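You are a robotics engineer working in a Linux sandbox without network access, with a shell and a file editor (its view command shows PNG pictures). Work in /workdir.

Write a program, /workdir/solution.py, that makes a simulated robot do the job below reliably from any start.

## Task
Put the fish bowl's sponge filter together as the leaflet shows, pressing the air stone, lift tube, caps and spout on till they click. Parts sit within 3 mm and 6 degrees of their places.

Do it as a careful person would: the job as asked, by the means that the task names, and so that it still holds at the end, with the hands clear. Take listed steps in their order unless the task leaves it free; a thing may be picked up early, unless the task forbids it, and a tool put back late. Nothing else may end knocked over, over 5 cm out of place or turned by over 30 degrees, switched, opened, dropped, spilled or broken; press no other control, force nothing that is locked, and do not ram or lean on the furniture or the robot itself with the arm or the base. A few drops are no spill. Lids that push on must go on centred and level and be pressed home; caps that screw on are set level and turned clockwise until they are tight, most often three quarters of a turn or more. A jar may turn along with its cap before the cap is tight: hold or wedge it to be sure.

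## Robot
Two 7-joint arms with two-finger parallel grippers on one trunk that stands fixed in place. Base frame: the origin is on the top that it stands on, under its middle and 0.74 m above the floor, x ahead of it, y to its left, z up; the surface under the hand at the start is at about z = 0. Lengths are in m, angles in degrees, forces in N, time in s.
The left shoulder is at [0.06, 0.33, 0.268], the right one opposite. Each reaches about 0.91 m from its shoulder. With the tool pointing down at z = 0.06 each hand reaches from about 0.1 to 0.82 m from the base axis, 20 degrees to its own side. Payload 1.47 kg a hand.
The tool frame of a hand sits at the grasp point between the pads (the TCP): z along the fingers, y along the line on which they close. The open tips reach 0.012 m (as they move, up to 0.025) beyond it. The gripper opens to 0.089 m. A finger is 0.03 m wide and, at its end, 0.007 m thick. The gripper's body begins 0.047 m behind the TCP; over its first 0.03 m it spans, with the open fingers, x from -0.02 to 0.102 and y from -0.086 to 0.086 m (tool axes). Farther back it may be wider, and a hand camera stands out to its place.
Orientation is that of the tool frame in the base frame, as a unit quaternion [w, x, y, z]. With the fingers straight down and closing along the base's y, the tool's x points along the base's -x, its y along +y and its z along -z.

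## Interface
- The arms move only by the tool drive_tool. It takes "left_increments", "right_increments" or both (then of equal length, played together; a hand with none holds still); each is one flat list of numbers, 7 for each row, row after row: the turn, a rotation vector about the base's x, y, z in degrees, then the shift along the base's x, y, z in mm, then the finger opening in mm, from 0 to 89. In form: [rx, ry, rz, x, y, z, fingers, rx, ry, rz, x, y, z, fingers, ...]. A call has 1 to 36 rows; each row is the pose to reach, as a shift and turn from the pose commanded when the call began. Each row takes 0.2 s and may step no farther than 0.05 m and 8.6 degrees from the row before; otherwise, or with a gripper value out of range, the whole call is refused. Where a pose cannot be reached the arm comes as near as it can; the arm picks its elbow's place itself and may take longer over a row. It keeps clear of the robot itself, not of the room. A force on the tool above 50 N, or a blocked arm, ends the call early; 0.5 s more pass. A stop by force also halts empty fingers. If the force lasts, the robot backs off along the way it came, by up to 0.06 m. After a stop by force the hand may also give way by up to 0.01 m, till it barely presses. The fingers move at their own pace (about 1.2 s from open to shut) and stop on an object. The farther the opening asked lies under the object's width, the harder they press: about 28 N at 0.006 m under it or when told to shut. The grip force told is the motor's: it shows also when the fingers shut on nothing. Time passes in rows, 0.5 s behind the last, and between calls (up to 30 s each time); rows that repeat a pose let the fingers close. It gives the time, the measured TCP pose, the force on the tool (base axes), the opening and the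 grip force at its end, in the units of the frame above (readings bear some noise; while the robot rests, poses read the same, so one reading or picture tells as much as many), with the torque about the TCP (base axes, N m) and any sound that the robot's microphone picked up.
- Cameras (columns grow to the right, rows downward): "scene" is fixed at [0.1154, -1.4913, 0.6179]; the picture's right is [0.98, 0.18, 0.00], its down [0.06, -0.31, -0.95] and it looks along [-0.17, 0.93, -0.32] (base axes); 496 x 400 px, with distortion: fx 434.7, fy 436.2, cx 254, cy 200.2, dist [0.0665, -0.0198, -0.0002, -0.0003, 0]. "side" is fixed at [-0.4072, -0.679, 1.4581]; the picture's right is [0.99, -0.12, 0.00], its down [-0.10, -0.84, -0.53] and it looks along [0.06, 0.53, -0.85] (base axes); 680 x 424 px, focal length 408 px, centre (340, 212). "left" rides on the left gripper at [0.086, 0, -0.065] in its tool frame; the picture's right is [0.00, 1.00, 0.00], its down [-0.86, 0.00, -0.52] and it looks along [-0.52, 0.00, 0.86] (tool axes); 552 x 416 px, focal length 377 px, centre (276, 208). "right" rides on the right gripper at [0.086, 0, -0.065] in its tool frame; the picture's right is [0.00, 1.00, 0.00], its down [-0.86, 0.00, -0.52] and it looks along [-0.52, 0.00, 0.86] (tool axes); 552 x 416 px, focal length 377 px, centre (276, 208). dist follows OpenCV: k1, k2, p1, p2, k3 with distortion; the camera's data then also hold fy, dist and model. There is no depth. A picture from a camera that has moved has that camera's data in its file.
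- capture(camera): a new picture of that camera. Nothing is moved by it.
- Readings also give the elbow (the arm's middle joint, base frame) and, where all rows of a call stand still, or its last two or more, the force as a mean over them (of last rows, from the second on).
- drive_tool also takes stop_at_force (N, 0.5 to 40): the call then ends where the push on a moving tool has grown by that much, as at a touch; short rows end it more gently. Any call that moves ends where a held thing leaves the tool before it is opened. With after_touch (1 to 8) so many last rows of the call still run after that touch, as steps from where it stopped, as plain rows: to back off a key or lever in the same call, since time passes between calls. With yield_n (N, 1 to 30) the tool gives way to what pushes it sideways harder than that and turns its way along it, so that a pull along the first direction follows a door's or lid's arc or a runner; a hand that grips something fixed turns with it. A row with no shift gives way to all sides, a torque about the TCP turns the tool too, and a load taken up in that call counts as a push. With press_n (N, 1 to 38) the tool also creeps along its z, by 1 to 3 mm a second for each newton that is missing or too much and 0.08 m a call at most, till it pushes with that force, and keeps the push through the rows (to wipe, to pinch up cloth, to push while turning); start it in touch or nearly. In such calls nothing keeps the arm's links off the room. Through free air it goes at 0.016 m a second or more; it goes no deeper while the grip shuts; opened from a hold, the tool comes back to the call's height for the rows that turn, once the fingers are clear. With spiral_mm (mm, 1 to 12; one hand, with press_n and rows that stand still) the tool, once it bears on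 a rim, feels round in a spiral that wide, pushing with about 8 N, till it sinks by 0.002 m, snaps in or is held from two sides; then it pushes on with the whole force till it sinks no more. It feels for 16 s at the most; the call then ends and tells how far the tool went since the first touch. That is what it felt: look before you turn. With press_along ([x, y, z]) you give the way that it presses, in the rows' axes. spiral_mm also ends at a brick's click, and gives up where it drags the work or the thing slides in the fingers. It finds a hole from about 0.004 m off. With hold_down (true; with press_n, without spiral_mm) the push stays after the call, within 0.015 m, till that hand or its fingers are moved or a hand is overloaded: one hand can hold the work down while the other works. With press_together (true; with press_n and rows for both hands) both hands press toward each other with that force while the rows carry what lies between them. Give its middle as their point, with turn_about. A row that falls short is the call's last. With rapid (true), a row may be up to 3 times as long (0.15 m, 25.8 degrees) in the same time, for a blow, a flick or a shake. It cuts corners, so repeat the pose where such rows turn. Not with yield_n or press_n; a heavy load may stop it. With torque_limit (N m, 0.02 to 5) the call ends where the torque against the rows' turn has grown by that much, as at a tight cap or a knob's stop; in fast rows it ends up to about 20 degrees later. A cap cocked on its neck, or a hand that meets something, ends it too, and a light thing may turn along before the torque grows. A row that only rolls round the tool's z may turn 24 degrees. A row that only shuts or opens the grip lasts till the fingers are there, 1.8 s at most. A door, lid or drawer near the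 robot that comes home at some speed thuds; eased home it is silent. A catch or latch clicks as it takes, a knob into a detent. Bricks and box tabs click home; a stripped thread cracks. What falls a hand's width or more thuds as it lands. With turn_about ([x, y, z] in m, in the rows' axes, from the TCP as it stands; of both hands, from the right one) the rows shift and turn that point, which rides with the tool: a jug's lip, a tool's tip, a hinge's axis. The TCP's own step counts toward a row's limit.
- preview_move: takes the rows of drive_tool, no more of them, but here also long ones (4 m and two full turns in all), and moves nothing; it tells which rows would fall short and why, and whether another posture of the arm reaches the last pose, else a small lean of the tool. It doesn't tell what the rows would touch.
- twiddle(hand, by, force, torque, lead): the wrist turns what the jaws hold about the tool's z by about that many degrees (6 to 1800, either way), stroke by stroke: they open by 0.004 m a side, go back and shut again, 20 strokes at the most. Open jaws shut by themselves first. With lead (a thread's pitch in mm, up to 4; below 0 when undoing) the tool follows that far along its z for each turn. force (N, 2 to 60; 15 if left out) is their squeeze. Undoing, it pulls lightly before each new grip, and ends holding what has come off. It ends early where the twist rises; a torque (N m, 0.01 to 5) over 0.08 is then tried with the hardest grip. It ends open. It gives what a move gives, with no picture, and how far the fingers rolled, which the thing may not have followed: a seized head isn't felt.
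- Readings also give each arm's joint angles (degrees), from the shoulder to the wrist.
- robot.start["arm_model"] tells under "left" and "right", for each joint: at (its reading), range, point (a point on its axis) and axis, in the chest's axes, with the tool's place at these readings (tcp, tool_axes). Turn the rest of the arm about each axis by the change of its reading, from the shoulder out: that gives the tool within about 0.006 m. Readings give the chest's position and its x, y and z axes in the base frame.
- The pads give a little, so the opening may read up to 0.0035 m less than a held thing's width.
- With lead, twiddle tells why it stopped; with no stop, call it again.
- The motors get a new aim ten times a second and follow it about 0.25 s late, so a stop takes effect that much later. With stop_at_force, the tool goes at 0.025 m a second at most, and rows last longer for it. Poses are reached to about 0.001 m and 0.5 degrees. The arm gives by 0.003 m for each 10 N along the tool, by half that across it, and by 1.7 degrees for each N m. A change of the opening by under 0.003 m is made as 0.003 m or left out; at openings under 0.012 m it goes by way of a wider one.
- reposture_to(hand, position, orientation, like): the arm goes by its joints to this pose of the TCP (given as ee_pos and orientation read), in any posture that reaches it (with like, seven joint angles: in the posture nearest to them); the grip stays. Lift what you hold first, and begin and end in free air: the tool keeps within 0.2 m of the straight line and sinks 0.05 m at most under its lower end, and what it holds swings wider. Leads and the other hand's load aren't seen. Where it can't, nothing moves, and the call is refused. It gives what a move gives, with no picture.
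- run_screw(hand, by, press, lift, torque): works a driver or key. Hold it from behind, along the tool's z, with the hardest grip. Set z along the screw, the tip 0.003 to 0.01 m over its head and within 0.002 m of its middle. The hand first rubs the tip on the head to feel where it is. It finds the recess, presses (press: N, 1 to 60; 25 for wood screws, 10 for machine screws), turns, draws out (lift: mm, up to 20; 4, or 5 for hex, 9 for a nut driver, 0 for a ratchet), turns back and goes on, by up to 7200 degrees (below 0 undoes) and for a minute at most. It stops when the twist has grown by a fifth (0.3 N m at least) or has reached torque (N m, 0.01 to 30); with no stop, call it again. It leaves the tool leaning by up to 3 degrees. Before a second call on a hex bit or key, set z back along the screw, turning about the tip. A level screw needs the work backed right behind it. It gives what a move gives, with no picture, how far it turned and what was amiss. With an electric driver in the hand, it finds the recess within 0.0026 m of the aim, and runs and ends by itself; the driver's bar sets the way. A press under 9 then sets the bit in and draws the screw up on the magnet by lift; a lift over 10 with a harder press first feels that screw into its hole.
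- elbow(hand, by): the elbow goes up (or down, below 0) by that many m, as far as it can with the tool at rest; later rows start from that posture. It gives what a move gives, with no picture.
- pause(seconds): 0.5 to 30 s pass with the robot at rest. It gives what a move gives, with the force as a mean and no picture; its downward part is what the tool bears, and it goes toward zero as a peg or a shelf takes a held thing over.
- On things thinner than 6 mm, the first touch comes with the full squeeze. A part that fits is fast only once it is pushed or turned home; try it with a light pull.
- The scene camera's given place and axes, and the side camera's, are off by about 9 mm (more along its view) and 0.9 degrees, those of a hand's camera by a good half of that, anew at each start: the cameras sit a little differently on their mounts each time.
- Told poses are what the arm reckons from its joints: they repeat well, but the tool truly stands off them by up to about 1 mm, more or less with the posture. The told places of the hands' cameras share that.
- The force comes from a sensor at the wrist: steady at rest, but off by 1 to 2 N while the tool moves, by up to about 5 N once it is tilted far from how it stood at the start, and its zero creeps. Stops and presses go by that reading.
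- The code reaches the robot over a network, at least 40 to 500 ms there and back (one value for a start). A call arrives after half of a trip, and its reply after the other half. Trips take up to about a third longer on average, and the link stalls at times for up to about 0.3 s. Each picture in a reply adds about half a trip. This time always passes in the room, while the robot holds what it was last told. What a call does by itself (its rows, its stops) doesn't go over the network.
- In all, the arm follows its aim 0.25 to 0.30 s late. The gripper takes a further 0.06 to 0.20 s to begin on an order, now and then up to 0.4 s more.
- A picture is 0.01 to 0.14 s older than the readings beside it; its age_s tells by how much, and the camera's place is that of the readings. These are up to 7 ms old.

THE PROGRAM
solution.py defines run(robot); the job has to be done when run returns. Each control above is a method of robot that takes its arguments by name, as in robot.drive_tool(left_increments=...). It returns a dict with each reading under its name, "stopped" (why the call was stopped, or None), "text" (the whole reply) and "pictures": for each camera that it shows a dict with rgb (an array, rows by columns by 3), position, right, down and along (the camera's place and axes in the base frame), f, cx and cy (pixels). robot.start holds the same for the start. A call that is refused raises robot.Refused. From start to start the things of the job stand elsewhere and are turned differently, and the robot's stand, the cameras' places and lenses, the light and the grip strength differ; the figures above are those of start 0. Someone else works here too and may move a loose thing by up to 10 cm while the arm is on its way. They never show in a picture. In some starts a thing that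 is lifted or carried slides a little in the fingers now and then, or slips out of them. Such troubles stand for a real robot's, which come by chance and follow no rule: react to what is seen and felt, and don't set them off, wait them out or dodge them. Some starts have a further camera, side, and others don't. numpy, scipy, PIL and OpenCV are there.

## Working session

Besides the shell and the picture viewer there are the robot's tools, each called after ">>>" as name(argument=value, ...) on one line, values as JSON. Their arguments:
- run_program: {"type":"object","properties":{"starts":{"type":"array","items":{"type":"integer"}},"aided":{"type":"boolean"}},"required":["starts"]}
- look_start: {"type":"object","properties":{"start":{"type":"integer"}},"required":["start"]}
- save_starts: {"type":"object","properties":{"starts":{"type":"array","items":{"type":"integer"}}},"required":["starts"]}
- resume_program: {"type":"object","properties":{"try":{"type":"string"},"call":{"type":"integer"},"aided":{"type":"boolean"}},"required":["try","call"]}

Start 0 reads:
time: 0.0
left_ee_pos: [0.4316, 0.1677, 0.2952]
left_orientation: [0.0, 0.0, 1.0, 0.0]
left_force: [0.0, 0.0, 0.0]
left_torque: [0.0, 0.0, 0.0]
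left_gripper_width: 0.0888
left_grasp_force: 0.0
left_joint angles: [39.6, -14.7, -14.2, 120.7, -3.7, 73.6, -153.1]
left_elbow: [0.0491, 0.3561, 0.5639]
right_ee_pos: [0.4484, -0.278, 0.264]
right_orientation: [0.001, 0.0, 1.0, 0.0]
right_force: [0.0, 0.0, 0.0]
right_torque: [0.0, 0.0, 0.0]
right_gripper_width: 0.0888
right_grasp_force: 0.0
right_joint angles: [84.4, -41.3, -60.1, 125.3, -35.5, 80.4, -141.5]
right_elbow: [0.0889, -0.507, 0.506]
chest position: [0.0003, -0.0002, 0.268]
chest axes: [[1.0, 0.0004, 0.0], [-0.0004, 1.0, 0.0], [0.0, 0.0, 1.0]]
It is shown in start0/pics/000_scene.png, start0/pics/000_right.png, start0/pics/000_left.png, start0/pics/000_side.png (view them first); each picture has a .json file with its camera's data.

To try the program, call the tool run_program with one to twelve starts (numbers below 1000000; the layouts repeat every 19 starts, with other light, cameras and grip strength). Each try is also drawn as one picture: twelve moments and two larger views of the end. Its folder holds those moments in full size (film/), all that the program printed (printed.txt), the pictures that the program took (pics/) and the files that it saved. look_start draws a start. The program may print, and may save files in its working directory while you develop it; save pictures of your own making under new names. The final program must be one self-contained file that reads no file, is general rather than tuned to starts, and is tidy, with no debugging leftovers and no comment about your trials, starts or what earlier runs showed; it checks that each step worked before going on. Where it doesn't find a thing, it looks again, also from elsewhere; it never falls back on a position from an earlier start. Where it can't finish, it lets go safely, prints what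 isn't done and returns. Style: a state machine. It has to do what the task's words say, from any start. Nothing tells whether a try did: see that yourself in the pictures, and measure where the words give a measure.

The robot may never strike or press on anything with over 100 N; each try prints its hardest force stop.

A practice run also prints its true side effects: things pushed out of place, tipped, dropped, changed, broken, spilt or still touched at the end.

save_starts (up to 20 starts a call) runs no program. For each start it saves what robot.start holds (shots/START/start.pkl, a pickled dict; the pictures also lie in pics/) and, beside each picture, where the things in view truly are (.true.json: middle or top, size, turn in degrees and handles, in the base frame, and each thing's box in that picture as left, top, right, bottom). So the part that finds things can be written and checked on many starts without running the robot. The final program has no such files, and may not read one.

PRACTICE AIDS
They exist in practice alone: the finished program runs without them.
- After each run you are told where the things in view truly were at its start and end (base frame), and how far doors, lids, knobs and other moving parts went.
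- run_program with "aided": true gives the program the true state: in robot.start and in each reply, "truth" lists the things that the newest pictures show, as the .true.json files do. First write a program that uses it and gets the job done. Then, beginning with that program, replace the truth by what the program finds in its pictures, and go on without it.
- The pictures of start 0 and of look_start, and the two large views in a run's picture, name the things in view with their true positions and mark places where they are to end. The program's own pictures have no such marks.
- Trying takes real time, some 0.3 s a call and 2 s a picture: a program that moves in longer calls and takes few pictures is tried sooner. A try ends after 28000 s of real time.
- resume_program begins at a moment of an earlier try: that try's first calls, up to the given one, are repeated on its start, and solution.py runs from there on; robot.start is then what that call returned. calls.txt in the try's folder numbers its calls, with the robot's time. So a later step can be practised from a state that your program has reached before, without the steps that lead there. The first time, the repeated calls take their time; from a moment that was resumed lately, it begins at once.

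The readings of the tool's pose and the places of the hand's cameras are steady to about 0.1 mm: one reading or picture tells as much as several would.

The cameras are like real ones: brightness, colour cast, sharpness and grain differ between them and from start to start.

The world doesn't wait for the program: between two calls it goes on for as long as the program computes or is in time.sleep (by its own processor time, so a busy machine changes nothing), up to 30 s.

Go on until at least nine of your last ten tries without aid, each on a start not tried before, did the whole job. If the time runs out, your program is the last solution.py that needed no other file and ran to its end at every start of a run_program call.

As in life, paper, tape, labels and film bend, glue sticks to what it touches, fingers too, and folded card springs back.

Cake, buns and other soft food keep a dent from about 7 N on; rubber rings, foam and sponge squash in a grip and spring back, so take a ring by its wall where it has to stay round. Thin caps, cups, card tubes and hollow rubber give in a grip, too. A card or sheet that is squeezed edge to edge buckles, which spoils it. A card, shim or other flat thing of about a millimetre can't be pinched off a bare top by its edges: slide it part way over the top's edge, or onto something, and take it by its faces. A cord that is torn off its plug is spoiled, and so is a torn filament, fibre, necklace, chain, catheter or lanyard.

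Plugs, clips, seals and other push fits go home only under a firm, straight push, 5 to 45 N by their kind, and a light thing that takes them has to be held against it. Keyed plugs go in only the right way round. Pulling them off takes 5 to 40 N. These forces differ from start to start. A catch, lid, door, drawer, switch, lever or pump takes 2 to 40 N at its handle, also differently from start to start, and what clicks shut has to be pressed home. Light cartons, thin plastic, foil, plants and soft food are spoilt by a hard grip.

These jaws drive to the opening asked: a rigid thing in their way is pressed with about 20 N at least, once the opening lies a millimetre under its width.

```bash
cd /workdir; ls -laR . | head -100; nproc; free -g; python3 -V
```

```text
.:
total 16
drwxr-xr-x  4 agent agent 4096 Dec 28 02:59 .
drwxr-xr-x 22 root  root  4096 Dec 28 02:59 ..
drwxr-xr-x  2 agent agent 4096 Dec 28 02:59 pics
drwxr-xr-x  3 agent agent 4096 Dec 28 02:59 start0

./pics:
total 8
drwxr-xr-x 2 agent agent 4096 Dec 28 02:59 .
drwxr-xr-x 4 agent agent 4096 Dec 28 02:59 ..

./start0:
total 12
drwxr-xr-x 3 agent agent 4096 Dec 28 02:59 .
drwxr-xr-x 4 agent agent 4096 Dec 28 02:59 ..
drwxr-xr-x 2 agent agent 4096 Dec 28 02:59 pics

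./start0/pics:
total 1292
drwxr-xr-x 2 agent agent   4096 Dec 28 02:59 .
drwxr-xr-x 3 agent agent   4096 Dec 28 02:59 ..
-rw-r--r-- 1 agent agent    195 Jan  1  1970 000_left.json
-rw-r--r-- 1 agent agent 293176 Jan  1  1970 000_left.png
-rw-r--r-- 1 agent agent    196 Jan  1  1970 000_right.json
-rw-r--r-- 1 agent agent 277366 Jan  1  1970 000_right.png
-rw-r--r-- 1 agent agent    277 Jan  1  1970 000_scene.json
-rw-r--r-- 1 agent agent 278291 Jan  1  1970 000_scene.png
-rw-r--r-- 1 agent agent    199 Jan  1  1970 000_side.json
-rw-r--r-- 1 agent agent 445609 Jan  1  1970 000_side.png
2
               total        used        free      shared  buff/cache   available
Mem:               3           0           3           0           0           3
Swap:              0           0           0
Python 3.13.15
```

View /workdir/start0/pics/000_scene.png

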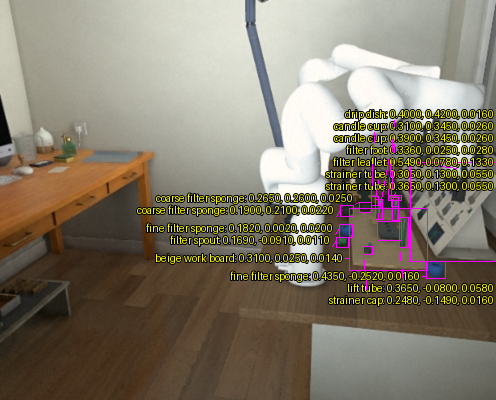

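View /workdir/start0/pics/000_right.png

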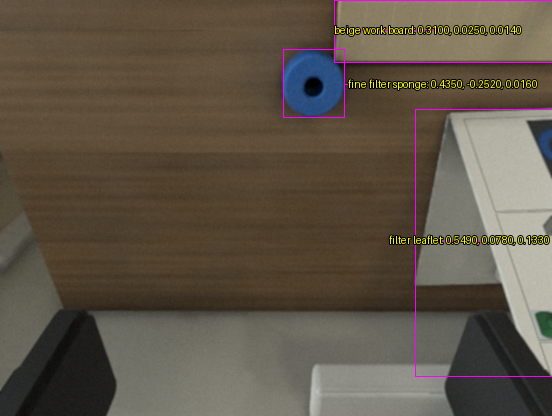

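View /workdir/start0/pics/000_left.png

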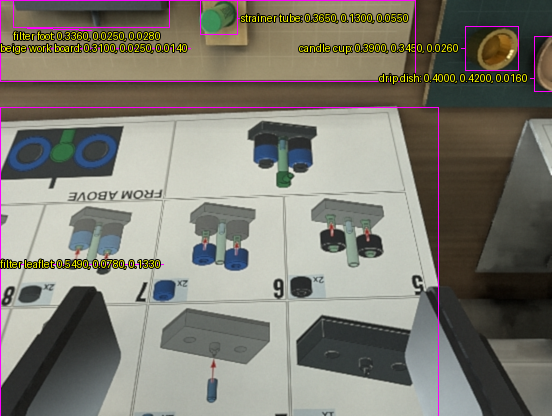

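View /workdir/start0/pics/000_side.png

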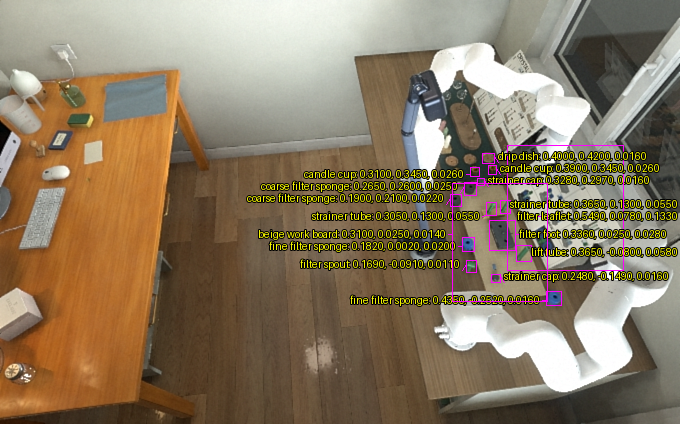

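>>> save_starts(starts=[0,1,2,3,4,5,6,7,8,9,10,11,12,13,14,15,16,17,18])

```text
shots/0: start.pkl, pics/000_scene.true.json, pics/000_right.true.json, pics/000_left.true.json, pics/000_side.true.json
shots/1: start.pkl, pics/000_scene.true.json, pics/000_right.true.json, pics/000_left.true.json, pics/000_side.true.json
shots/2: start.pkl, pics/000_scene.true.json, pics/000_right.true.json, pics/000_left.true.json, pics/000_side.true.json
shots/3: start.pkl, pics/000_scene.true.json, pics/000_right.true.json, pics/000_left.true.json, pics/000_side.true.json
shots/4: start.pkl, pics/000_scene.true.json, pics/000_right.true.json, pics/000_left.true.json, pics/000_side.true.json
shots/5: start.pkl, pics/000_scene.true.json, pics/000_right.true.json, pics/000_left.true.json, pics/000_side.true.json
shots/6: start.pkl, pics/000_scene.true.json, pics/000_right.true.json, pics/000_left.true.json, pics/000_side.true.json
shots/7: start.pkl, pics/000_scene.true.json, pics/000_right.true.json, pics/000_left.true.json, pics/000_side.true.json
shots/8: start.pkl, pics/000_scene.true.json, pics/000_right.true.json, pics/000_left.true.json, pics/000_side.true.json
shots/9: start.pkl, pics/000_scene.true.json, pics/000_right.true.json, pics/000_left.true.json, pics/000_side.true.json
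shots/10: start.pkl, pics/000_scene.true.json, pics/000_right.true.json, pics/000_left.true.json, pics/000_side.true.json
shots/11: start.pkl, pics/000_scene.true.json, pics/000_right.true.json, pics/000_left.true.json, pics/000_side.true.json
shots/12: start.pkl, pics/000_scene.true.json, pics/000_right.true.json, pics/000_left.true.json, pics/000_side.true.json
shots/13: start.pkl, pics/000_scene.true.json, pics/000_right.true.json, pics/000_left.true.json, pics/000_side.true.json
shots/14: start.pkl, pics/000_scene.true.json, pics/000_right.true.json, pics/000_left.true.json, pics/000_side.true.json
shots/15: start.pkl, pics/000_scene.true.json, pics/000_right.true.json, pics/000_left.true.json, pics/000_side.true.json
shots/16: start.pkl, pics/000_scene.true.json, pics/000_right.true.json, pics/000_left.true.json, pics/000_side.true.json
shots/17: start.pkl, pics/000_scene.true.json, pics/000_right.true.json, pics/000_left.true.json, pics/000_side.true.json
shots/18: start.pkl, pics/000_scene.true.json, pics/000_right.true.json, pics/000_left.true.json, pics/000_side.true.json
```

```bash
cd /workdir; cat start0/pics/*.json; ls -R shots | head -40; pip list 2>/dev/null
```

```text
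{"position": [0.3441, 0.1672, 0.36], "right": [-0.0009, 1.0, -0.0032], "down": [0.8556, 0.0025, 0.5177], "along": [0.5177, -0.0023, -0.8556], "f": 377.2, "cx": 276.0, "cy": 208.0, "age_s": 0.029}{"position": [0.3609, -0.2777, 0.3281], "right": [-0.0007, 1.0, -0.0033], "down": [0.855, 0.0023, 0.5186], "along": [0.5186, -0.0024, -0.855], "f": 377.2, "cx": 276.0, "cy": 208.0, "age_s": 0.019}{"position": [0.1154, -1.4913, 0.6179], "right": [0.9843, 0.1762, 0.0], "down": [0.0563, -0.3144, -0.9476], "along": [-0.167, 0.9328, -0.3194], "f": 434.7, "cx": 254.0, "cy": 200.2, "fy": 436.2, "dist": [0.0665, -0.0198, -0.0002, -0.0003, 0], "model": "radial", "age_s": 0.038}{"position": [-0.4072, -0.679, 1.4581], "right": [0.9927, -0.1203, 0.0], "down": [-0.1019, -0.8404, -0.5323], "along": [0.0641, 0.5285, -0.8465], "f": 407.5, "cx": 340.0, "cy": 212.0, "age_s": 0.074}shots:
0
1
10
11
12
13
14
15
16
17
18
2
3
4
5
6
7
8
9

shots/0:
pics
start.pkl

shots/0/pics:
000_left.json
000_left.png
000_left.true.json
000_right.json
000_right.png
000_right.true.json
000_scene.json
000_scene.png
000_scene.true.json
000_side.json
000_side.png
000_side.true.json

shots/1:
```

```bash
cd /workdir; cat shots/0/pics/000_side.true.json; echo; python3 -c "
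import pickle,pprint
d=pickle.load(open('shots/0/start.pkl','rb'))
for k,v in d.items():
    if k=='pictures':
        for c,p in v.items(): print(c,{a:(b if a!='rgb' else b.shape) for a,b in p.items()})
    else: print(k, repr(v))
import numpy,scipy,cv2,PIL
print(numpy.__version__,scipy.__version__,cv2.__version__,PIL.__version__)
"; python3 -c "import matplotlib" ; python3 -c "import torch"; python3 -c "import sklearn"; which gcc g++ cc
```

```text
{"time_s": 0.0, "things": [{"name": "strainer tube", "centre": [0.365, 0.13, 0.055], "size": [0.019, 0.019, 0.091], "yaw": -90.0, "tilt": 0, "foot_top_z": [0.009, 0.1], "box": [500, 200, 510, 213]}, {"name": "coarse filter sponge", "centre": [0.265, 0.26, 0.025], "size": [0.045, 0.045, 0.031], "yaw": -8.0, "tilt": 0, "foot_top_z": [0.009, 0.04], "box": [464, 182, 476, 195]}, {"name": "fine filter sponge", "centre": [0.435, -0.252, 0.016], "size": [0.045, 0.045, 0.031], "yaw": -29.0, "tilt": 0, "foot_top_z": [0.0, 0.031], "box": [546, 291, 561, 305]}, {"name": "strainer tube", "centre": [0.305, 0.13, 0.055], "size": [0.019, 0.019, 0.091], "yaw": -90.0, "tilt": 0, "foot_top_z": [0.009, 0.1], "box": [486, 202, 496, 215]}, {"name": "coarse filter sponge", "centre": [0.19, 0.21, 0.022], "size": [0.045, 0.045, 0.031], "yaw": -113.0, "tilt": 20, "foot_top_z": [-0.003, 0.047], "box": [450, 194, 461, 206]}, {"name": "fine filter sponge", "centre": [0.182, 0.002, 0.02], "size": [0.045, 0.045, 0.031], "yaw": 103.0, "tilt": 15, "foot_top_z": [-0.002, 0.042], "box": [462, 237, 474, 251]}, {"name": "lift tube", "centre": [0.365, -0.08, 0.058], "size": [0.019, 0.019, 0.098], "yaw": -90.0, "tilt": 0, "foot_top_z": [0.009, 0.107], "box": [516, 245, 531, 261]}, {"name": "filter spout", "centre": [0.169, -0.091, 0.011], "size": [0.026, 0.043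, 0.028], "yaw": -115.0, "tilt": 90, "foot_top_z": [-0.006, 0.028], "box": [466, 260, 476, 272]}, {"name": "strainer cap", "centre": [0.328, 0.297, 0.016], "size": [0.027, 0.027, 0.013], "yaw": 123.0, "tilt": 0, "foot_top_z": [0.009, 0.022], "box": [477, 178, 484, 185]}, {"name": "strainer cap", "centre": [0.248, -0.149, 0.016], "size": [0.027, 0.027, 0.013], "yaw": -167.0, "tilt": 0, "foot_top_z": [0.009, 0.022], "box": [491, 274, 500, 282]}, {"name": "filter leaflet", "centre": [0.549, 0.078, 0.133], "size": [0.42, 0.193, 0.265], "yaw": -88.0, "tilt": 0, "foot_top_z": [0.0, 0.265], "box": [507, 145, 623, 270]}, {"name": "filter foot", "centre": [0.336, 0.025, 0.028], "size": [0.114, 0.076, 0.038], "yaw": -90.0, "tilt": 0, "foot_top_z": [0.009, 0.047], "box": [489, 220, 515, 250]}, {"name": "candle cup", "centre": [0.39, 0.345, 0.026], "size": [0.03, 0.03, 0.034], "yaw": -90.0, "tilt": 0, "foot_top_z": [0.009, 0.043], "box": [488, 165, 496, 174]}, {"name": "beige work board", "centre": [0.31, 0.025, 0.014], "size": [0.52, 0.22, 0.027], "yaw": -90.0, "tilt": 0, "foot_top_z": [0.0, 0.027], "box": [452, 183, 547, 301]}, {"name": "candle cup", "centre": [0.31, 0.345, 0.026], "size": [0.03, 0.03, 0.034], "yaw": -90.0, "tilt": 0, "foot_top_z": [0.009, 0.043], "box": [470, 167, 479, 176]}, {"name": "drip dish", "centre": [0.4, 0.42, 0.016], "size": [0.054, 0.054, 0.014], "yaw": -90.0, "tilt": 0, "foot_top_z": [0.009, 0.023], "box": [482, 153, 494, 163]}]}
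stopped None
text 'time: 0.0\nleft_ee_pos: [0.4316, 0.1677, 0.2952]\nleft_orientation: [0.0, 0.0, 1.0, 0.0]\nleft_force: [0.0, 0.0, 0.0]\nleft_torque: [0.0, 0.0, 0.0]\nleft_gripper_width: 0.0888\nleft_grasp_force: 0.0\nleft_joint angles: [39.6, -14.7, -14.2, 120.7, -3.7, 73.6, -153.1]\nleft_elbow: [0.0491, 0.3561, 0.5639]\nright_ee_pos: [0.4484, -0.278, 0.264]\nright_orientation: [0.001, 0.0, 1.0, 0.0]\nright_force: [0.0, 0.0, 0.0]\nright_torque: [0.0, 0.0, 0.0]\nright_gripper_width: 0.0888\nright_grasp_force: 0.0\nright_joint angles: [84.4, -41.3, -60.1, 125.3, -35.5, 80.4, -141.5]\nright_elbow: [0.0889, -0.507, 0.506]\nchest position: [0.0003, -0.0002, 0.268]\nchest axes: [[1.0, 0.0004, 0.0], [-0.0004, 1.0, 0.0], [0.0, 0.0, 1.0]]'
time 0.0
left_ee_pos [0.4316, 0.1677, 0.2952]
left_orientation [0.0, 0.0, 1.0, 0.0]
left_force [0.0, 0.0, 0.0]
left_torque [0.0, 0.0, 0.0]
left_gripper_width 0.0888
left_grasp_force 0.0
left_joint angles [39.6, -14.7, -14.2, 120.7, -3.7, 73.6, -153.1]
left_elbow [0.0491, 0.3561, 0.5639]
right_ee_pos [0.4484, -0.278, 0.264]
right_orientation [0.001, 0.0, 1.0, 0.0]
right_force [0.0, 0.0, 0.0]
right_torque [0.0, 0.0, 0.0]
right_gripper_width 0.0888
right_grasp_force 0.0
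right_joint angles [84.4, -41.3, -60.1, 125.3, -35.5, 80.4, -141.5]
right_elbow [0.0889, -0.507, 0.506]
chest position [0.0003, -0.0002, 0.268]
chest axes [[1.0, 0.0004, 0.0], [-0.0004, 1.0, 0.0], [0.0, 0.0, 1.0]]
scene {'position': array([ 0.1154, -1.4913,  0.6179]), 'right': array([0.9843, 0.1762, 0.    ]), 'down': array([ 0.0563, -0.3144, -0.9476]), 'along': array([-0.167 ,  0.9328, -0.3194]), 'f': 434.7, 'cx': 254.0, 'cy': 200.2, 'fy': 436.2, 'dist': array([ 0.0665, -0.0198, -0.0002, -0.0003,  0.    ]), 'model': 'radial', 'age_s': 0.038, 'rgb': (400, 496, 3)}
right {'position': array([ 0.3609, -0.2777,  0.3281]), 'right': array([-7.0e-04,  1.0e+00, -3.3e-03]), 'down': array([0.855 , 0.0023, 0.5186]), 'along': array([ 0.5186, -0.0024, -0.855 ]), 'f': 377.2, 'cx': 276.0, 'cy': 208.0, 'age_s': 0.019, 'rgb': (416, 552, 3)}
left {'position': array([0.3441, 0.1672, 0.36  ]), 'right': array([-9.0e-04,  1.0e+00, -3.2e-03]), 'down': array([0.8556, 0.0025, 0.5177]), 'along': array([ 0.5177, -0.0023, -0.8556]), 'f': 377.2, 'cx': 276.0, 'cy': 208.0, 'age_s': 0.029, 'rgb': (416, 552, 3)}
side {'position': array([-0.4072, -0.679 ,  1.4581]), 'right': array([ 0.9927, -0.1203,  0.    ]), 'down': array([-0.1019, -0.8404, -0.5323]), 'along': array([ 0.0641,  0.5285, -0.8465]), 'f': 407.5, 'cx': 340.0, 'cy': 212.0, 'age_s': 0.074, 'rgb': (424, 680, 3)}
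arm_model {'left': {'at': [39.55, -14.7, -14.16, 120.69, -3.72, 73.6, -153.09], 'range': [[-175.0, 175.0], [-116.0, 118.0], [-175.0, 175.0], [-3.0, 181.0], [-175.0, 175.0], [-95.0, 178.0], [-175.0, 175.0]], 'point': [[0.06, 0.33, 0.0], [0.06, 0.33, 0.0], [0.0027, 0.3774, 0.2834], [0.0488, 0.3559, 0.2964], [0.3636, 0.2019, 0.274], [0.3636, 0.2019, 0.274], [0.4314, 0.1676, 0.177]], 'axis': [[0.0, 0.0, -1.0], [0.6368, 0.7711, 0.0], [0.1957, -0.1616, -0.9673], [0.4349, 0.8983, -0.0621], [-0.8557, 0.4338, 0.282], [0.4522, 0.8919, 0.0001], [-0.0003, 0.0, 1.0]], 'slides': [False, False, False, False, False, False, False], 'tcp': [0.4315, 0.1676, 0.0272], 'tool_axes': [[-1.0, -0.0004, -0.0003], [-0.0004, 1.0, 0.0], [0.0003, 0.0, -1.0]]}, 'right': {'at': [84.38, -41.26, -60.11, 125.3, -35.47, 80.38, -141.47], 'range': [[-175.0, 175.0], [-116.0, 118.0], [-175.0, 175.0], [-3.0, 181.0], [-175.0, 175.0], [-95.0, 178.0], [-175.0, 175.0]], 'point': [[0.06, -0.33, 0.0], [0.06, -0.33, 0.0], [0.0411, -0.5223, 0.2203], [0.0883, -0.5072, 0.2375], [0.3887, -0.3254, 0.2429], [0.3887, -0.3254, 0.2429], [0.4483, -0.2781, 0.146]], 'axis': [[0.0, 0.0, 1.0], [-0.9952, 0.0979, 0.0], [-0.0646, -0.6563, 0.7517], [-0.4321, 0.6974, 0.5717], [0.7714, 0.6142, -0.1662], [-0.623, 0.7823, -0.0006], [0.0011, 0.0002, -1.0]], 'slides': [False, False, False, False, False, False, False], 'tcp': [0.4485, -0.278, -0.0038], 'tool_axes': [[-1.0, 0.0, -0.0011], [0.0, 1.0, 0.0002], [0.0011, 0.0002, -1.0]]}}
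2.3.5 1.16.1 4.12.0 12.3.0Traceback (most recent call last):
  File "<string>", line 1, in <module>
    import matplotlib
ModuleNotFoundError: No module named 'matplotlib'
Traceback (most recent call last):
  File "<string>", line 1, in <module>
    import torch
ModuleNotFoundError: No module named 'torch'
Traceback (most recent call last):
  File "<string>", line 1, in <module>
    import sklearn
ModuleNotFoundError: No module named 'sklearn'
which: no gcc in (/usr/local/sbin:/usr/local/bin:/usr/sbin:/usr/bin:/sbin:/bin)
which: no g++ in (/usr/local/sbin:/usr/local/bin:/usr/sbin:/usr/bin:/sbin:/bin)
which: no cc in (/usr/local/sbin:/usr/local/bin:/usr/sbin:/usr/bin:/sbin:/bin)
```

```bash
cd /workdir; cat > showtruth.py <<'E'
import json,glob,sys
for s in map(int,sys.argv[1:]):
    seen={}
    for f in sorted(glob.glob(f'shots/{s}/pics/*.true.json')):
        for t in json.load(open(f))['things']:
            seen[(t['name'],tuple(t['centre']))]=t
    print('== start',s, [f.split('_')[-1][:-10] for f in sorted(glob.glob(f'shots/{s}/pics/*.true.json'))])
    for k in sorted(seen):
        t=seen[k]
        print('  %-24s'%t['name'],t['centre'],t['size'],t['yaw'],t['tilt'],t['foot_top_z'],{a:b for a,b in t.items() if a not in('name','centre','size','yaw','tilt','foot_top_z','box')} or '')
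E
python3 showtruth.py 0 1 2 3 4 5 6 7 8 9
```

```text
== start 0 ['left', 'right', 'scene', 'side']
  beige work board         [0.31, 0.025, 0.014] [0.52, 0.22, 0.027] -90.0 0 [0.0, 0.027] 
  candle cup               [0.31, 0.345, 0.026] [0.03, 0.03, 0.034] -90.0 0 [0.009, 0.043] 
  candle cup               [0.39, 0.345, 0.026] [0.03, 0.03, 0.034] -90.0 0 [0.009, 0.043] 
  coarse filter sponge     [0.19, 0.21, 0.022] [0.045, 0.045, 0.031] -113.0 20 [-0.003, 0.047] 
  coarse filter sponge     [0.265, 0.26, 0.025] [0.045, 0.045, 0.031] -8.0 0 [0.009, 0.04] 
  drip dish                [0.4, 0.42, 0.016] [0.054, 0.054, 0.014] -90.0 0 [0.009, 0.023] 
  filter foot              [0.336, 0.025, 0.028] [0.114, 0.076, 0.038] -90.0 0 [0.009, 0.047] 
  filter leaflet           [0.549, 0.078, 0.133] [0.42, 0.193, 0.265] -88.0 0 [0.0, 0.265] 
  filter spout             [0.169, -0.091, 0.011] [0.026, 0.043, 0.028] -115.0 90 [-0.006, 0.028] 
  fine filter sponge       [0.182, 0.002, 0.02] [0.045, 0.045, 0.031] 103.0 15 [-0.002, 0.042] 
  fine filter sponge       [0.435, -0.252, 0.016] [0.045, 0.045, 0.031] -29.0 0 [0.0, 0.031] 
  lift tube                [0.365, -0.08, 0.058] [0.019, 0.019, 0.098] -90.0 0 [0.009, 0.107] 
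  strainer cap             [0.248, -0.149, 0.016] [0.027, 0.027, 0.013] -167.0 0 [0.009, 0.022] 
  strainer cap             [0.328, 0.297, 0.016] [0.027, 0.027, 0.013] 123.0 0 [0.009, 0.022] 
  strainer tube            [0.305, 0.13, 0.055] [0.019, 0.019, 0.091] -90.0 0 [0.009, 0.1] 
  strainer tube            [0.365, 0.13, 0.055] [0.019, 0.019, 0.091] -90.0 0 [0.009, 0.1] 
== start 1 ['left', 'right', 'scene', 'side']
  candle cup               [0.28, 0.295, 0.026] [0.03, 0.03, 0.034] -90.0 0 [0.009, 0.043] 
  candle cup               [0.36, 0.295, 0.026] [0.03, 0.03, 0.034] -90.0 0 [0.009, 0.043] 
  candle cup               [0.44, 0.295, 0.026] [0.03, 0.03, 0.034] -90.0 0 [0.009, 0.043] 
  coarse filter sponge     [0.264, 0.207, 0.025] [0.045, 0.045, 0.031] -128.0 0 [0.009, 0.04] 
  coarse filter sponge     [0.342, 0.195, 0.025] [0.045, 0.045, 0.031] 54.0 0 [0.009, 0.04] 
  drip dish                [0.365, 0.37, 0.016] [0.054, 0.054, 0.014] -90.0 0 [0.009, 0.023] 
  drip dish                [0.45, 0.37, 0.016] [0.054, 0.054, 0.014] -90.0 0 [0.009, 0.023] 
  filter foot              [0.386, -0.025, 0.028] [0.114, 0.076, 0.038] -90.0 0 [0.009, 0.047] 
  filter spout             [0.278, 0.1, 0.023] [0.026, 0.043, 0.028] 58.0 0 [0.009, 0.037] 
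  fine filter sponge       [0.239, -0.265, 0.021] [0.045, 0.045, 0.031] 76.0 20 [-0.002, 0.045] 
  fine filter sponge       [0.447, -0.189, 0.025] [0.045, 0.045, 0.031] -9.0 0 [0.009, 0.04] 
  lift tube                [0.415, -0.13, 0.058] [0.019, 0.019, 0.098] -90.0 0 [0.009, 0.107] 
  strainer cap             [0.267, -0.049, 0.016] [0.027, 0.027, 0.013] -71.0 0 [0.009, 0.022] 
  strainer cap             [0.311, 0.047, 0.016] [0.027, 0.027, 0.013] 78.0 0 [0.009, 0.022] 
  strainer tube            [0.355, 0.08, 0.055] [0.019, 0.019, 0.091] -90.0 0 [0.009, 0.1] 
  strainer tube            [0.415, 0.08, 0.055] [0.019, 0.019, 0.091] -90.0 0 [0.009, 0.1] 
== start 2 ['left', 'right', 'scene', 'side']
  air stone                [0.189, -0.143, 0.014] [0.01, 0.01, 0.022] 56.0 90 [0.009, 0.019] 
  candle cup               [0.26, 0.395, 0.026] [0.03, 0.03, 0.034] -90.0 0 [0.009, 0.043] 
  candle cup               [0.34, 0.395, 0.026] [0.03, 0.03, 0.034] -90.0 0 [0.009, 0.043] 
  coarse filter sponge     [0.13, 0.157, 0.02] [0.045, 0.045, 0.031] 81.0 14 [-0.001, 0.041] 
  coarse filter sponge     [0.17, 0.263, 0.025] [0.045, 0.045, 0.031] 6.0 0 [0.009, 0.04] 
  filter foot              [0.286, 0.075, 0.028] [0.114, 0.076, 0.038] -90.0 0 [0.009, 0.047] 
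  filter leaflet           [0.495, 0.071, 0.133] [0.42, 0.193, 0.265] -90.0 0 [0.0, 0.265] 
  filter spout             [0.188, 0.069, 0.023] [0.026, 0.043, 0.028] 68.0 0 [0.009, 0.037] 
  fine filter sponge       [0.261, -0.043, 0.025] [0.045, 0.045, 0.031] -23.0 0 [0.009, 0.04] 
  fine filter sponge       [0.268, -0.197, 0.021] [0.045, 0.045, 0.031] -113.0 19 [-0.003, 0.045] 
  lift tube                [0.315, -0.03, 0.058] [0.019, 0.019, 0.098] -90.0 0 [0.009, 0.107] Traceback (most recent call last):
  File "/workdir/showtruth.py", line 10, in <module>
    print('  %-24s'%t['name'],t['centre'],t['size'],t['yaw'],t['tilt'],t['foot_top_z'],{a:b for a,b in t.items() if a not in('name','centre','size','yaw','tilt','foot_top_z','box')} or '')
                                          ~^^^^^^^^
KeyError: 'size'
```

```bash
cd /workdir; python3 -c "
from PIL import Image
import glob
ims=[Image.open(f'shots/{s}/pics/000_side.png') for s in range(0,6)]
W=max(i.size[0] for i in ims);H=max(i.size[1] for i in ims)
print([i.size for i in ims])
M=Image.new('RGB',(W*3,H*2))
for k,i in enumerate(ims): M.paste(i,((k%3)*W,(k//3)*H))
M.save('pics/m_side.png')
ims=[Image.open(f'shots/{s}/pics/000_{c}.png') for s in range(0,6) for c in ('left','right')]
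W=max(i.size[0] for i in ims);H=max(i.size[1] for i in ims)
print([i.size for i in ims])
M=Image.new('RGB',(W*4,H*3))
for k,i in enumerate(ims): M.paste(i,((k%4)*W,(k//4)*H))
M.save('pics/m_hand.png')
"
```

```text
[(680, 424), (680, 424), (680, 424), (680, 424), (680, 424), (680, 424)]
[(552, 416), (552, 416), (552, 416), (552, 416), (552, 416), (552, 416), (552, 416), (552, 416), (552, 416), (552, 416), (552, 416), (552, 416)]
```

```bash
cd /workdir; cat > showtruth.py <<'E'
import json,glob,sys
for s in map(int,sys.argv[1:]):
    seen={}
    for f in sorted(glob.glob(f'shots/{s}/pics/*.true.json')):
        for t in json.load(open(f))['things']:
            seen[(t['name'],tuple(t.get('centre',t.get('top',()))))]=t
    print('== start',s)
    for k in sorted(seen):
        t=seen[k]
        if 'size' not in t: print('  ',t); continue
        print('  %-22s'%t['name'],*t['centre'],'|',*( t['size'] if not any(w in t['name'] for w in ('sponge','strainer','spout','lift','stone','foot')) else []),'|',t['yaw'],t['tilt'],{a:b for a,b in t.items() if a not in('name','centre','size','yaw','tilt','foot_top_z','box')} or '')
E
python3 showtruth.py 2 3 4 5 6 7 8 9 10 11 12 13 14 15 16 17 18
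```

```text
== start 2
  air stone              0.189 -0.143 0.014 | | 56.0 90 
  candle cup             0.26 0.395 0.026 | 0.03 0.03 0.034 | -90.0 0 
  candle cup             0.34 0.395 0.026 | 0.03 0.03 0.034 | -90.0 0 
  coarse filter sponge   0.13 0.157 0.02 | | 81.0 14 
  coarse filter sponge   0.17 0.263 0.025 | | 6.0 0 
  filter foot            0.286 0.075 0.028 | | -90.0 0 
  filter leaflet         0.495 0.071 0.133 | 0.42 0.193 0.265 | -90.0 0 
  filter spout           0.188 0.069 0.023 | | 68.0 0 
  fine filter sponge     0.261 -0.043 0.025 | | -23.0 0 
  fine filter sponge     0.268 -0.197 0.021 | | -113.0 19 
  lift tube              0.315 -0.03 0.058 | | -90.0 0 
   {'name': 'second window handle', 'centre': [0.679, 0.356, 0.537], 'handles': [[0.671, 0.356, 0.498]], 'moves': 'turns', 'axis': [-1.0, 0.0, 0.0], 'pivot': [0.713, 0.356, 0.578], 'now': 0.0, 'shut_open': [0.0, 90.0], 'box': [568, 74, 583, 102]}
  strainer cap           0.131 -0.027 0.007 | | 120.0 0 
  strainer cap           0.362 0.246 0.016 | | -106.0 0 
  strainer tube          0.255 0.18 0.055 | | -90.0 0 
  strainer tube          0.315 0.18 0.055 | | -90.0 0 
== start 3
  air stone              0.264 -0.234 0.014 | | 9.0 90 
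  beige work board       0.26 -0.025 0.014 | 0.52 0.22 0.027 | -90.0 0 
  candle cup             0.34 0.295 0.026 | 0.03 0.03 0.034 | -90.0 0 
  coarse filter sponge   0.197 0.184 0.025 | | -101.0 0 
  coarse filter sponge   0.356 0.241 0.025 | | -101.0 0 
  filter foot            0.286 -0.025 0.028 | | -90.0 0 
  filter leaflet         0.5 -0.072 0.133 | 0.42 0.193 0.265 | -88.0 0 
  filter spout           0.24 -0.131 0.023 | | -111.0 0 
  fine filter sponge     0.13 -0.056 0.02 | | -142.0 14 
  fine filter sponge     0.309 -0.307 0.02 | | 136.0 13 
  lift tube              0.315 -0.13 0.058 | | -90.0 0 
   {'name': 'second window handle', 'centre': [0.679, 0.257, 0.537], 'handles': [[0.671, 0.256, 0.498]], 'moves': 'turns', 'axis': [-1.0, 0.0, 0.0], 'pivot': [0.713, 0.256, 0.578], 'now': 0.0, 'shut_open': [0.0, 90.0], 'box': [644, 73, 680, 107]}
  strainer cap           0.13 0.018 0.007 | | -55.0 0 
  strainer cap           0.18 -0.163 0.016 | | -167.0 0 
  strainer tube          0.255 0.08 0.055 | | -90.0 0 
  strainer tube          0.315 0.08 0.055 | | -90.0 0 
== start 4
  air stone              0.162 -0.072 0.014 | | -11.0 90 
  candle cup             0.26 0.395 0.026 | 0.03 0.03 0.034 | -90.0 0 
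  candle cup             0.34 0.395 0.026 | 0.03 0.03 0.034 | -90.0 0 
  coarse filter sponge   0.218 0.282 0.025 | | 111.0 0 
  coarse filter sponge   0.333 0.301 0.025 | | -151.0 0 
  drip dish              0.265 0.47 0.016 | 0.054 0.054 0.014 | -90.0 0 
  drip dish              0.35 0.47 0.016 | 0.054 0.054 0.014 | -90.0 0 
  filter leaflet         0.5 0.131 0.133 | 0.42 0.193 0.265 | -88.0 0 
  filter spout           0.128 -0.045 0.011 | | -79.0 90 
  fine filter sponge     0.22 -0.152 0.025 | | -38.0 0 
  fine filter sponge     0.326 -0.104 0.025 | | -109.0 0 
  lift tube              0.315 -0.03 0.058 | | -90.0 0 
  strainer cap           0.145 0.113 0.013 | | -171.0 36 
  strainer cap           0.171 0.166 0.016 | | -112.0 0 
  strainer tube          0.255 0.18 0.055 | | -90.0 0 
  strainer tube          0.315 0.18 0.055 | | -90.0 0 
== start 5
  air stone              0.301 -0.209 0.014 | | -139.0 90 
  candle cup             0.31 0.345 0.026 | 0.03 0.03 0.034 | -90.0 0 
  candle cup             0.39 0.345 0.026 | 0.03 0.03 0.034 | -90.0 0 
  coarse filter sponge   0.246 0.283 0.025 | | -9.0 0 
  coarse filter sponge   0.369 0.198 0.025 | | 91.0 0 
  drip dish              0.315 0.42 0.016 | 0.054 0.054 0.014 | -90.0 0 
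  drip dish              0.4 0.42 0.016 | 0.054 0.054 0.014 | -90.0 0 
  filter leaflet         0.552 0.01 0.133 | 0.42 0.193 0.265 | -91.0 0 
  filter spout           0.242 -0.01 0.023 | | 127.0 0 
  fine filter sponge     0.182 -0.092 0.02 | | -132.0 15 
  fine filter sponge     0.418 -0.254 0.02 | | 49.0 15 
  lift tube              0.365 -0.08 0.058 | | -90.0 0 
  strainer cap           0.218 0.142 0.016 | | -179.0 0 
  strainer cap           0.4 0.297 0.012 | | 63.0 20 
  strainer tube          0.305 0.13 0.055 | | -90.0 0 
  strainer tube          0.365 0.13 0.055 | | -90.0 0 
== start 6
  air stone              0.257 -0.252 0.005 | | 91.0 90 
  beige work board       0.36 0.025 0.014 | 0.52 0.22 0.027 | -90.0 0 
  candle cup             0.28 0.345 0.026 | 0.03 0.03 0.034 | -90.0 0 
  candle cup             0.36 0.345 0.026 | 0.03 0.03 0.034 | -90.0 0 
  coarse filter sponge   0.272 0.223 0.025 | | 162.0 0 
  coarse filter sponge   0.382 0.283 0.025 | | 142.0 0 
  filter foot            0.386 0.025 0.028 | | -90.0 0 
  filter leaflet         0.604 0.048 0.133 | 0.42 0.193 0.265 | -87.0 0 
  filter spout           0.302 0.001 0.023 | | -165.0 0 
  fine filter sponge     0.23 0.121 0.02 | | -151.0 14 
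  fine filter sponge     0.484 -0.245 0.02 | | -44.0 15 
  lift tube              0.415 -0.08 0.058 | | -90.0 0 
  strainer cap           0.267 0.29 0.013 | | 169.0 40 
  strainer cap           0.462 0.163 0.016 | | 40.0 0 
  strainer tube          0.355 0.13 0.055 | | -90.0 0 
  strainer tube          0.415 0.13 0.055 | | -90.0 0 
== start 7
  air stone              0.485 0.283 0.005 | | -65.0 91 
  candle cup             0.36 0.445 0.026 | 0.03 0.03 0.034 | -90.0 0 
  candle cup             0.44 0.445 0.026 | 0.03 0.03 0.034 | -90.0 0 
  coarse filter sponge   0.227 0.361 0.02 | | 95.0 13 
  coarse filter sponge   0.369 0.35 0.025 | | 95.0 0 
  drip dish              0.365 0.52 0.016 | 0.054 0.054 0.014 | -90.0 0 
  drip dish              0.45 0.52 0.016 | 0.054 0.054 0.014 | -90.0 0 
  filter foot            0.386 0.125 0.028 | | -90.0 0 
  filter spout           0.219 -0.093 0.011 | | -92.0 90 
  fine filter sponge     0.231 0.191 0.02 | | 26.0 14 
  fine filter sponge     0.369 -0.131 0.025 | | -118.0 0 
  lift tube              0.415 0.02 0.058 | | -90.0 0 
  strainer cap           0.3 0.107 0.016 | | 86.0 0 
  strainer cap           0.468 0.35 0.016 | | -158.0 0 
  strainer tube          0.355 0.23 0.055 | | -90.0 0 
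  strainer tube          0.415 0.23 0.055 | | -90.0 0 
== start 8
  beige work board       0.36 0.025 0.014 | 0.52 0.22 0.027 | -90.0 0 
  candle cup             0.28 0.345 0.026 | 0.03 0.03 0.034 | -90.0 0 
  candle cup             0.36 0.345 0.026 | 0.03 0.03 0.034 | -90.0 0 
  candle cup             0.44 0.345 0.026 | 0.03 0.03 0.034 | -90.0 0 
  coarse filter sponge   0.305 -0.033 0.025 | | -8.0 0 
  coarse filter sponge   0.379 0.195 0.025 | | -36.0 0 
  filter foot            0.386 0.025 0.028 | | -90.0 0 
  filter leaflet         0.603 0.022 0.133 | 0.42 0.193 0.265 | -88.0 0 
  filter spout           0.366 -0.26 0.011 | | 45.0 90 
  fine filter sponge     0.253 -0.196 0.025 | | 129.0 0 
  fine filter sponge     0.453 -0.133 0.025 | | 51.0 0 
  lift tube              0.415 -0.08 0.058 | | -90.0 0 
  strainer cap           0.243 0.149 0.013 | | -113.0 31 
  strainer cap           0.262 0.069 0.016 | | 19.0 0 
  strainer tube          0.355 0.13 0.055 | | -90.0 0 
  strainer tube          0.415 0.13 0.055 | | -90.0 0 
== start 9
  air stone              0.241 0.241 0.014 | | 126.0 90 
  candle cup             0.23 0.395 0.026 | 0.03 0.03 0.034 | -90.0 0 
  candle cup             0.31 0.395 0.026 | 0.03 0.03 0.034 | -90.0 0 
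  candle cup             0.39 0.395 0.026 | 0.03 0.03 0.034 | -90.0 0 
  coarse filter sponge   0.219 0.091 0.025 | | -124.0 0 
  coarse filter sponge   0.257 0.301 0.025 | | 149.0 0 
  drip dish              0.4 0.47 0.016 | 0.054 0.054 0.014 | -90.0 0 
  filter leaflet         0.544 0.063 0.133 | 0.42 0.193 0.265 | -93.0 0 
  filter spout           0.18 -0.02 0.014 | | -17.0 0 
  fine filter sponge     0.297 -0.201 0.021 | | 157.0 16 
  fine filter sponge     0.409 -0.254 0.016 | | 178.0 0 
  lift tube              0.365 -0.03 0.058 | | -90.0 0 
  strainer cap           0.182 -0.1 0.007 | | 18.0 0 
  strainer cap           0.246 0.03 0.016 | | -7.0 0 
  strainer tube          0.305 0.18 0.055 | | -90.0 0 
  strainer tube          0.365 0.18 0.055 | | -90.0 0 
== start 10
  air stone              0.403 0.245 0.014 | | 2.0 90 
  beige work board       0.31 0.025 0.014 | 0.52 0.22 0.027 | -90.0 0 
  candle cup             0.31 0.345 0.026 | 0.03 0.03 0.034 | -90.0 0 
  candle cup             0.39 0.345 0.026 | 0.03 0.03 0.034 | -90.0 0 
  coarse filter sponge   0.188 -0.007 0.021 | | 26.0 19 
  coarse filter sponge   0.213 0.225 0.025 | | -123.0 0 
  filter foot            0.336 0.025 0.028 | | -90.0 0 
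  filter leaflet         0.547 0.018 0.133 | 0.42 0.193 0.265 | -87.0 0 
  filter spout           0.303 -0.141 0.023 | | -13.0 0 
  fine filter sponge     0.189 -0.195 0.022 | | -45.0 20 
  fine filter sponge     0.347 -0.249 0.021 | | -127.0 17 
  lift tube              0.365 -0.08 0.058 | | -90.0 0 
  strainer cap           0.228 -0.086 0.016 | | 162.0 0 
  strainer cap           0.336 0.276 0.016 | | -4.0 0 
  strainer tube          0.305 0.13 0.055 | | -90.0 0 
  strainer tube          0.365 0.13 0.055 | | -90.0 0 
== start 11
  air stone              0.36 0.191 0.014 | | -22.0 90 
  beige work board       0.31 0.025 0.014 | 0.52 0.22 0.027 | -90.0 0 
  candle cup             0.31 0.345 0.026 | 0.03 0.03 0.034 | -90.0 0 
  candle cup             0.39 0.345 0.026 | 0.03 0.03 0.034 | -90.0 0 
  coarse filter sponge   0.203 0.204 0.025 | | -7.0 0 
  coarse filter sponge   0.342 0.249 0.025 | | 89.0 0 
  filter foot            0.336 0.025 0.028 | | -90.0 0 
  filter leaflet         0.539 0.052 0.133 | 0.42 0.193 0.265 | -90.0 0 
  filter spout           0.227 -0.249 0.014 | | -143.0 0 
  fine filter sponge     0.238 -0.146 0.025 | | 51.0 0 
  fine filter sponge     0.405 -0.216 0.025 | | 159.0 0 
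  lift tube              0.365 -0.08 0.058 | | -90.0 0 
  strainer cap           0.291 0.251 0.016 | | 1.0 0 
  strainer cap           0.307 -0.166 0.016 | | 46.0 0 
  strainer tube          0.305 0.13 0.055 | | -90.0 0 
  strainer tube          0.365 0.13 0.055 | | -90.0 0 
== start 12
  air stone              0.256 -0.002 0.014 | | 21.0 90 
  beige work board       0.36 -0.025 0.014 | 0.52 0.22 0.027 | -90.0 0 
  candle cup             0.36 0.295 0.026 | 0.03 0.03 0.034 | -90.0 0 
  candle cup             0.44 0.295 0.026 | 0.03 0.03 0.034 | -90.0 0 
  coarse filter sponge   0.278 0.129 0.025 | | -93.0 0 
  coarse filter sponge   0.308 0.197 0.025 | | -109.0 0 
  filter foot            0.386 -0.025 0.028 | | -90.0 0 
  filter leaflet         0.59 -0.011 0.133 | 0.42 0.193 0.265 | -88.0 0 
  filter spout           0.229 -0.106 0.014 | | -40.0 0 
  fine filter sponge     0.293 -0.217 0.025 | | -151.0 0 
  fine filter sponge     0.511 -0.288 0.016 | | 47.0 0 
  lift tube              0.415 -0.13 0.058 | | -90.0 0 
  strainer cap           0.243 0.2 0.012 | | -120.0 30 
  strainer cap           0.423 0.241 0.013 | | 104.0 35 
  strainer tube          0.355 0.08 0.055 | | -90.0 0 
  strainer tube          0.415 0.08 0.055 | | -90.0 0 
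== start 13
  air stone              0.187 -0.12 0.005 | | 178.0 90 
  candle cup             0.23 0.445 0.026 | 0.03 0.03 0.034 | -90.0 0 
  candle cup             0.31 0.445 0.026 | 0.03 0.03 0.034 | -90.0 0 
  candle cup             0.39 0.445 0.026 | 0.03 0.03 0.034 | -90.0 0 
  coarse filter sponge   0.27 0.304 0.025 | | -22.0 0 
  coarse filter sponge   0.343 0.366 0.025 | | 167.0 0 
  filter foot            0.336 0.125 0.028 | | -90.0 0 
  filter leaflet         0.536 0.106 0.133 | 0.42 0.193 0.265 | -89.0 0 
  filter spout           0.226 0.04 0.023 | | 10.0 0 
  fine filter sponge     0.279 -0.143 0.022 | | 105.0 24 
  fine filter sponge     0.372 -0.191 0.016 | | 17.0 0 
  lift tube              0.365 0.02 0.058 | | -90.0 0 
  strainer cap           0.215 0.212 0.016 | | -46.0 0 
  strainer cap           0.243 0.11 0.016 | | 163.0 0 
  strainer tube          0.305 0.23 0.055 | | -90.0 0 
  strainer tube          0.365 0.23 0.055 | | -90.0 0 
== start 14
  air stone              0.313 -0.194 0.014 | | -152.0 90 
  beige work board       0.36 -0.075 0.014 | 0.52 0.22 0.027 | -90.0 0 
  candle cup             0.28 0.245 0.026 | 0.03 0.03 0.034 | -90.0 0 
  candle cup             0.36 0.245 0.026 | 0.03 0.03 0.034 | -90.0 0 
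  candle cup             0.44 0.245 0.026 | 0.03 0.03 0.034 | -90.0 0 
  coarse filter sponge   0.332 0.179 0.025 | | -119.0 0 
  coarse filter sponge   0.44 0.166 0.025 | | -153.0 0 
  filter foot            0.386 -0.075 0.028 | | -90.0 0 
  filter spout           0.224 -0.073 0.011 | | -102.0 90 
  fine filter sponge     0.273 -0.276 0.025 | | -144.0 0 
  fine filter sponge     0.444 -0.293 0.025 | | 149.0 0 
  lift tube              0.415 -0.18 0.058 | | -90.0 0 
  strainer cap           0.269 0.05 0.016 | | 37.0 0 
  strainer cap           0.455 0.069 0.016 | | 103.0 0 
  strainer tube          0.355 0.03 0.055 | | -90.0 0 
  strainer tube          0.415 0.03 0.055 | | -90.0 0 
== start 15
  air stone              0.348 0.141 0.014 | | -9.0 90 
  beige work board       0.26 -0.075 0.014 | 0.52 0.22 0.027 | -90.0 0 
  candle cup             0.26 0.245 0.026 | 0.03 0.03 0.034 | -90.0 0 
  candle cup             0.34 0.245 0.026 | 0.03 0.03 0.034 | -90.0 0 
  coarse filter sponge   0.142 -0.159 0.022 | | 2.0 23 
  coarse filter sponge   0.162 0.152 0.025 | | 173.0 0 
  filter foot            0.286 -0.075 0.028 | | -90.0 0 
  filter leaflet         0.495 -0.075 0.133 | 0.42 0.193 0.265 | -90.0 0 
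  filter spout           0.127 -0.033 0.015 | | -86.0 24 
  fine filter sponge     0.222 -0.184 0.025 | | 41.0 0 
  fine filter sponge     0.354 -0.311 0.025 | | 148.0 0 
  lift tube              0.315 -0.18 0.058 | | -90.0 0 
  strainer cap           0.175 0.013 0.016 | | -25.0 0 
  strainer cap           0.2 0.072 0.016 | | 82.0 0 
  strainer tube          0.255 0.03 0.055 | | -90.0 0 
  strainer tube          0.315 0.03 0.055 | | -90.0 0 
== start 16
  air stone              0.311 0.228 0.014 | | -7.0 90 
  candle cup             0.26 0.395 0.026 | 0.03 0.03 0.034 | -90.0 0 
  candle cup             0.34 0.395 0.026 | 0.03 0.03 0.034 | -90.0 0 
  coarse filter sponge   0.165 0.069 0.025 | | 95.0 0 
  coarse filter sponge   0.197 0.253 0.025 | | 148.0 0 
  drip dish              0.35 0.47 0.016 | 0.054 0.054 0.014 | -90.0 0 
  filter foot            0.286 0.075 0.028 | | -90.0 0 
  filter leaflet         0.49 0.015 0.133 | 0.42 0.193 0.265 | -91.0 0 
  filter spout           0.221 -0.079 0.023 | | 66.0 0 
  fine filter sponge     0.187 -0.144 0.025 | | -169.0 0 
  fine filter sponge     0.336 -0.156 0.025 | | -147.0 0 
  lift tube              0.315 -0.03 0.058 | | -90.0 0 
  strainer cap           0.131 0.134 0.007 | | 55.0 0 
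  strainer cap           0.285 0.341 0.013 | | 75.0 34 
  strainer tube          0.255 0.18 0.055 | | -90.0 0 
  strainer tube          0.315 0.18 0.055 | | -90.0 0 
== start 17
  air stone              0.337 -0.027 0.014 | | -119.0 90 
  beige work board       0.36 0.125 0.014 | 0.52 0.22 0.027 | -90.0 0 
  candle cup             0.28 0.445 0.026 | 0.03 0.03 0.034 | -90.0 0 
  candle cup             0.36 0.445 0.026 | 0.03 0.03 0.034 | -90.0 0 
  coarse filter sponge   0.229 0.282 0.02 | | -28.0 13 
  coarse filter sponge   0.292 0.159 0.025 | | 32.0 0 
  filter foot            0.386 0.125 0.028 | | -90.0 0 
  filter leaflet         0.597 0.137 0.133 | 0.42 0.193 0.265 | -93.0 0 
  filter spout           0.269 0.002 0.023 | | 28.0 0 
  fine filter sponge     0.275 0.081 0.025 | | 134.0 0 
  fine filter sponge     0.416 -0.117 0.025 | | 28.0 0 
  lift tube              0.415 0.02 0.058 | | -90.0 0 
  strainer cap           0.31 0.26 0.016 | | -80.0 0 
  strainer cap           0.446 0.289 0.016 | | -178.0 0 
  strainer tube          0.355 0.23 0.055 | | -90.0 0 
  strainer tube          0.415 0.23 0.055 | | -90.0 0 
== start 18
  air stone              0.306 -0.068 0.014 | | -109.0 90 
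  candle cup             0.28 0.295 0.026 | 0.03 0.03 0.034 | -90.0 0 
  candle cup             0.36 0.295 0.026 | 0.03 0.03 0.034 | -90.0 0 
  candle cup             0.44 0.295 0.026 | 0.03 0.03 0.034 | -90.0 0 
  coarse filter sponge   0.271 0.086 0.025 | | -128.0 0 
  coarse filter sponge   0.354 0.231 0.025 | | -24.0 0 
  drip dish              0.45 0.37 0.016 | 0.054 0.054 0.014 | -90.0 0 
  filter leaflet         0.601 -0.046 0.133 | 0.42 0.193 0.265 | -89.0 0 
  filter spout           0.281 -0.109 0.023 | | 61.0 0 
  fine filter sponge     0.269 -0.213 0.025 | | -116.0 0 
  fine filter sponge     0.4 -0.187 0.025 | | -15.0 0 
  lift tube              0.415 -0.13 0.058 | | -90.0 0 
  strainer cap           0.443 0.248 0.016 | | 88.0 0 
  strainer cap           0.459 0.076 0.016 | | -6.0 0 
  strainer tube          0.355 0.08 0.055 | | -90.0 0 
  strainer tube          0.415 0.08 0.055 | | -90.0 0 
```

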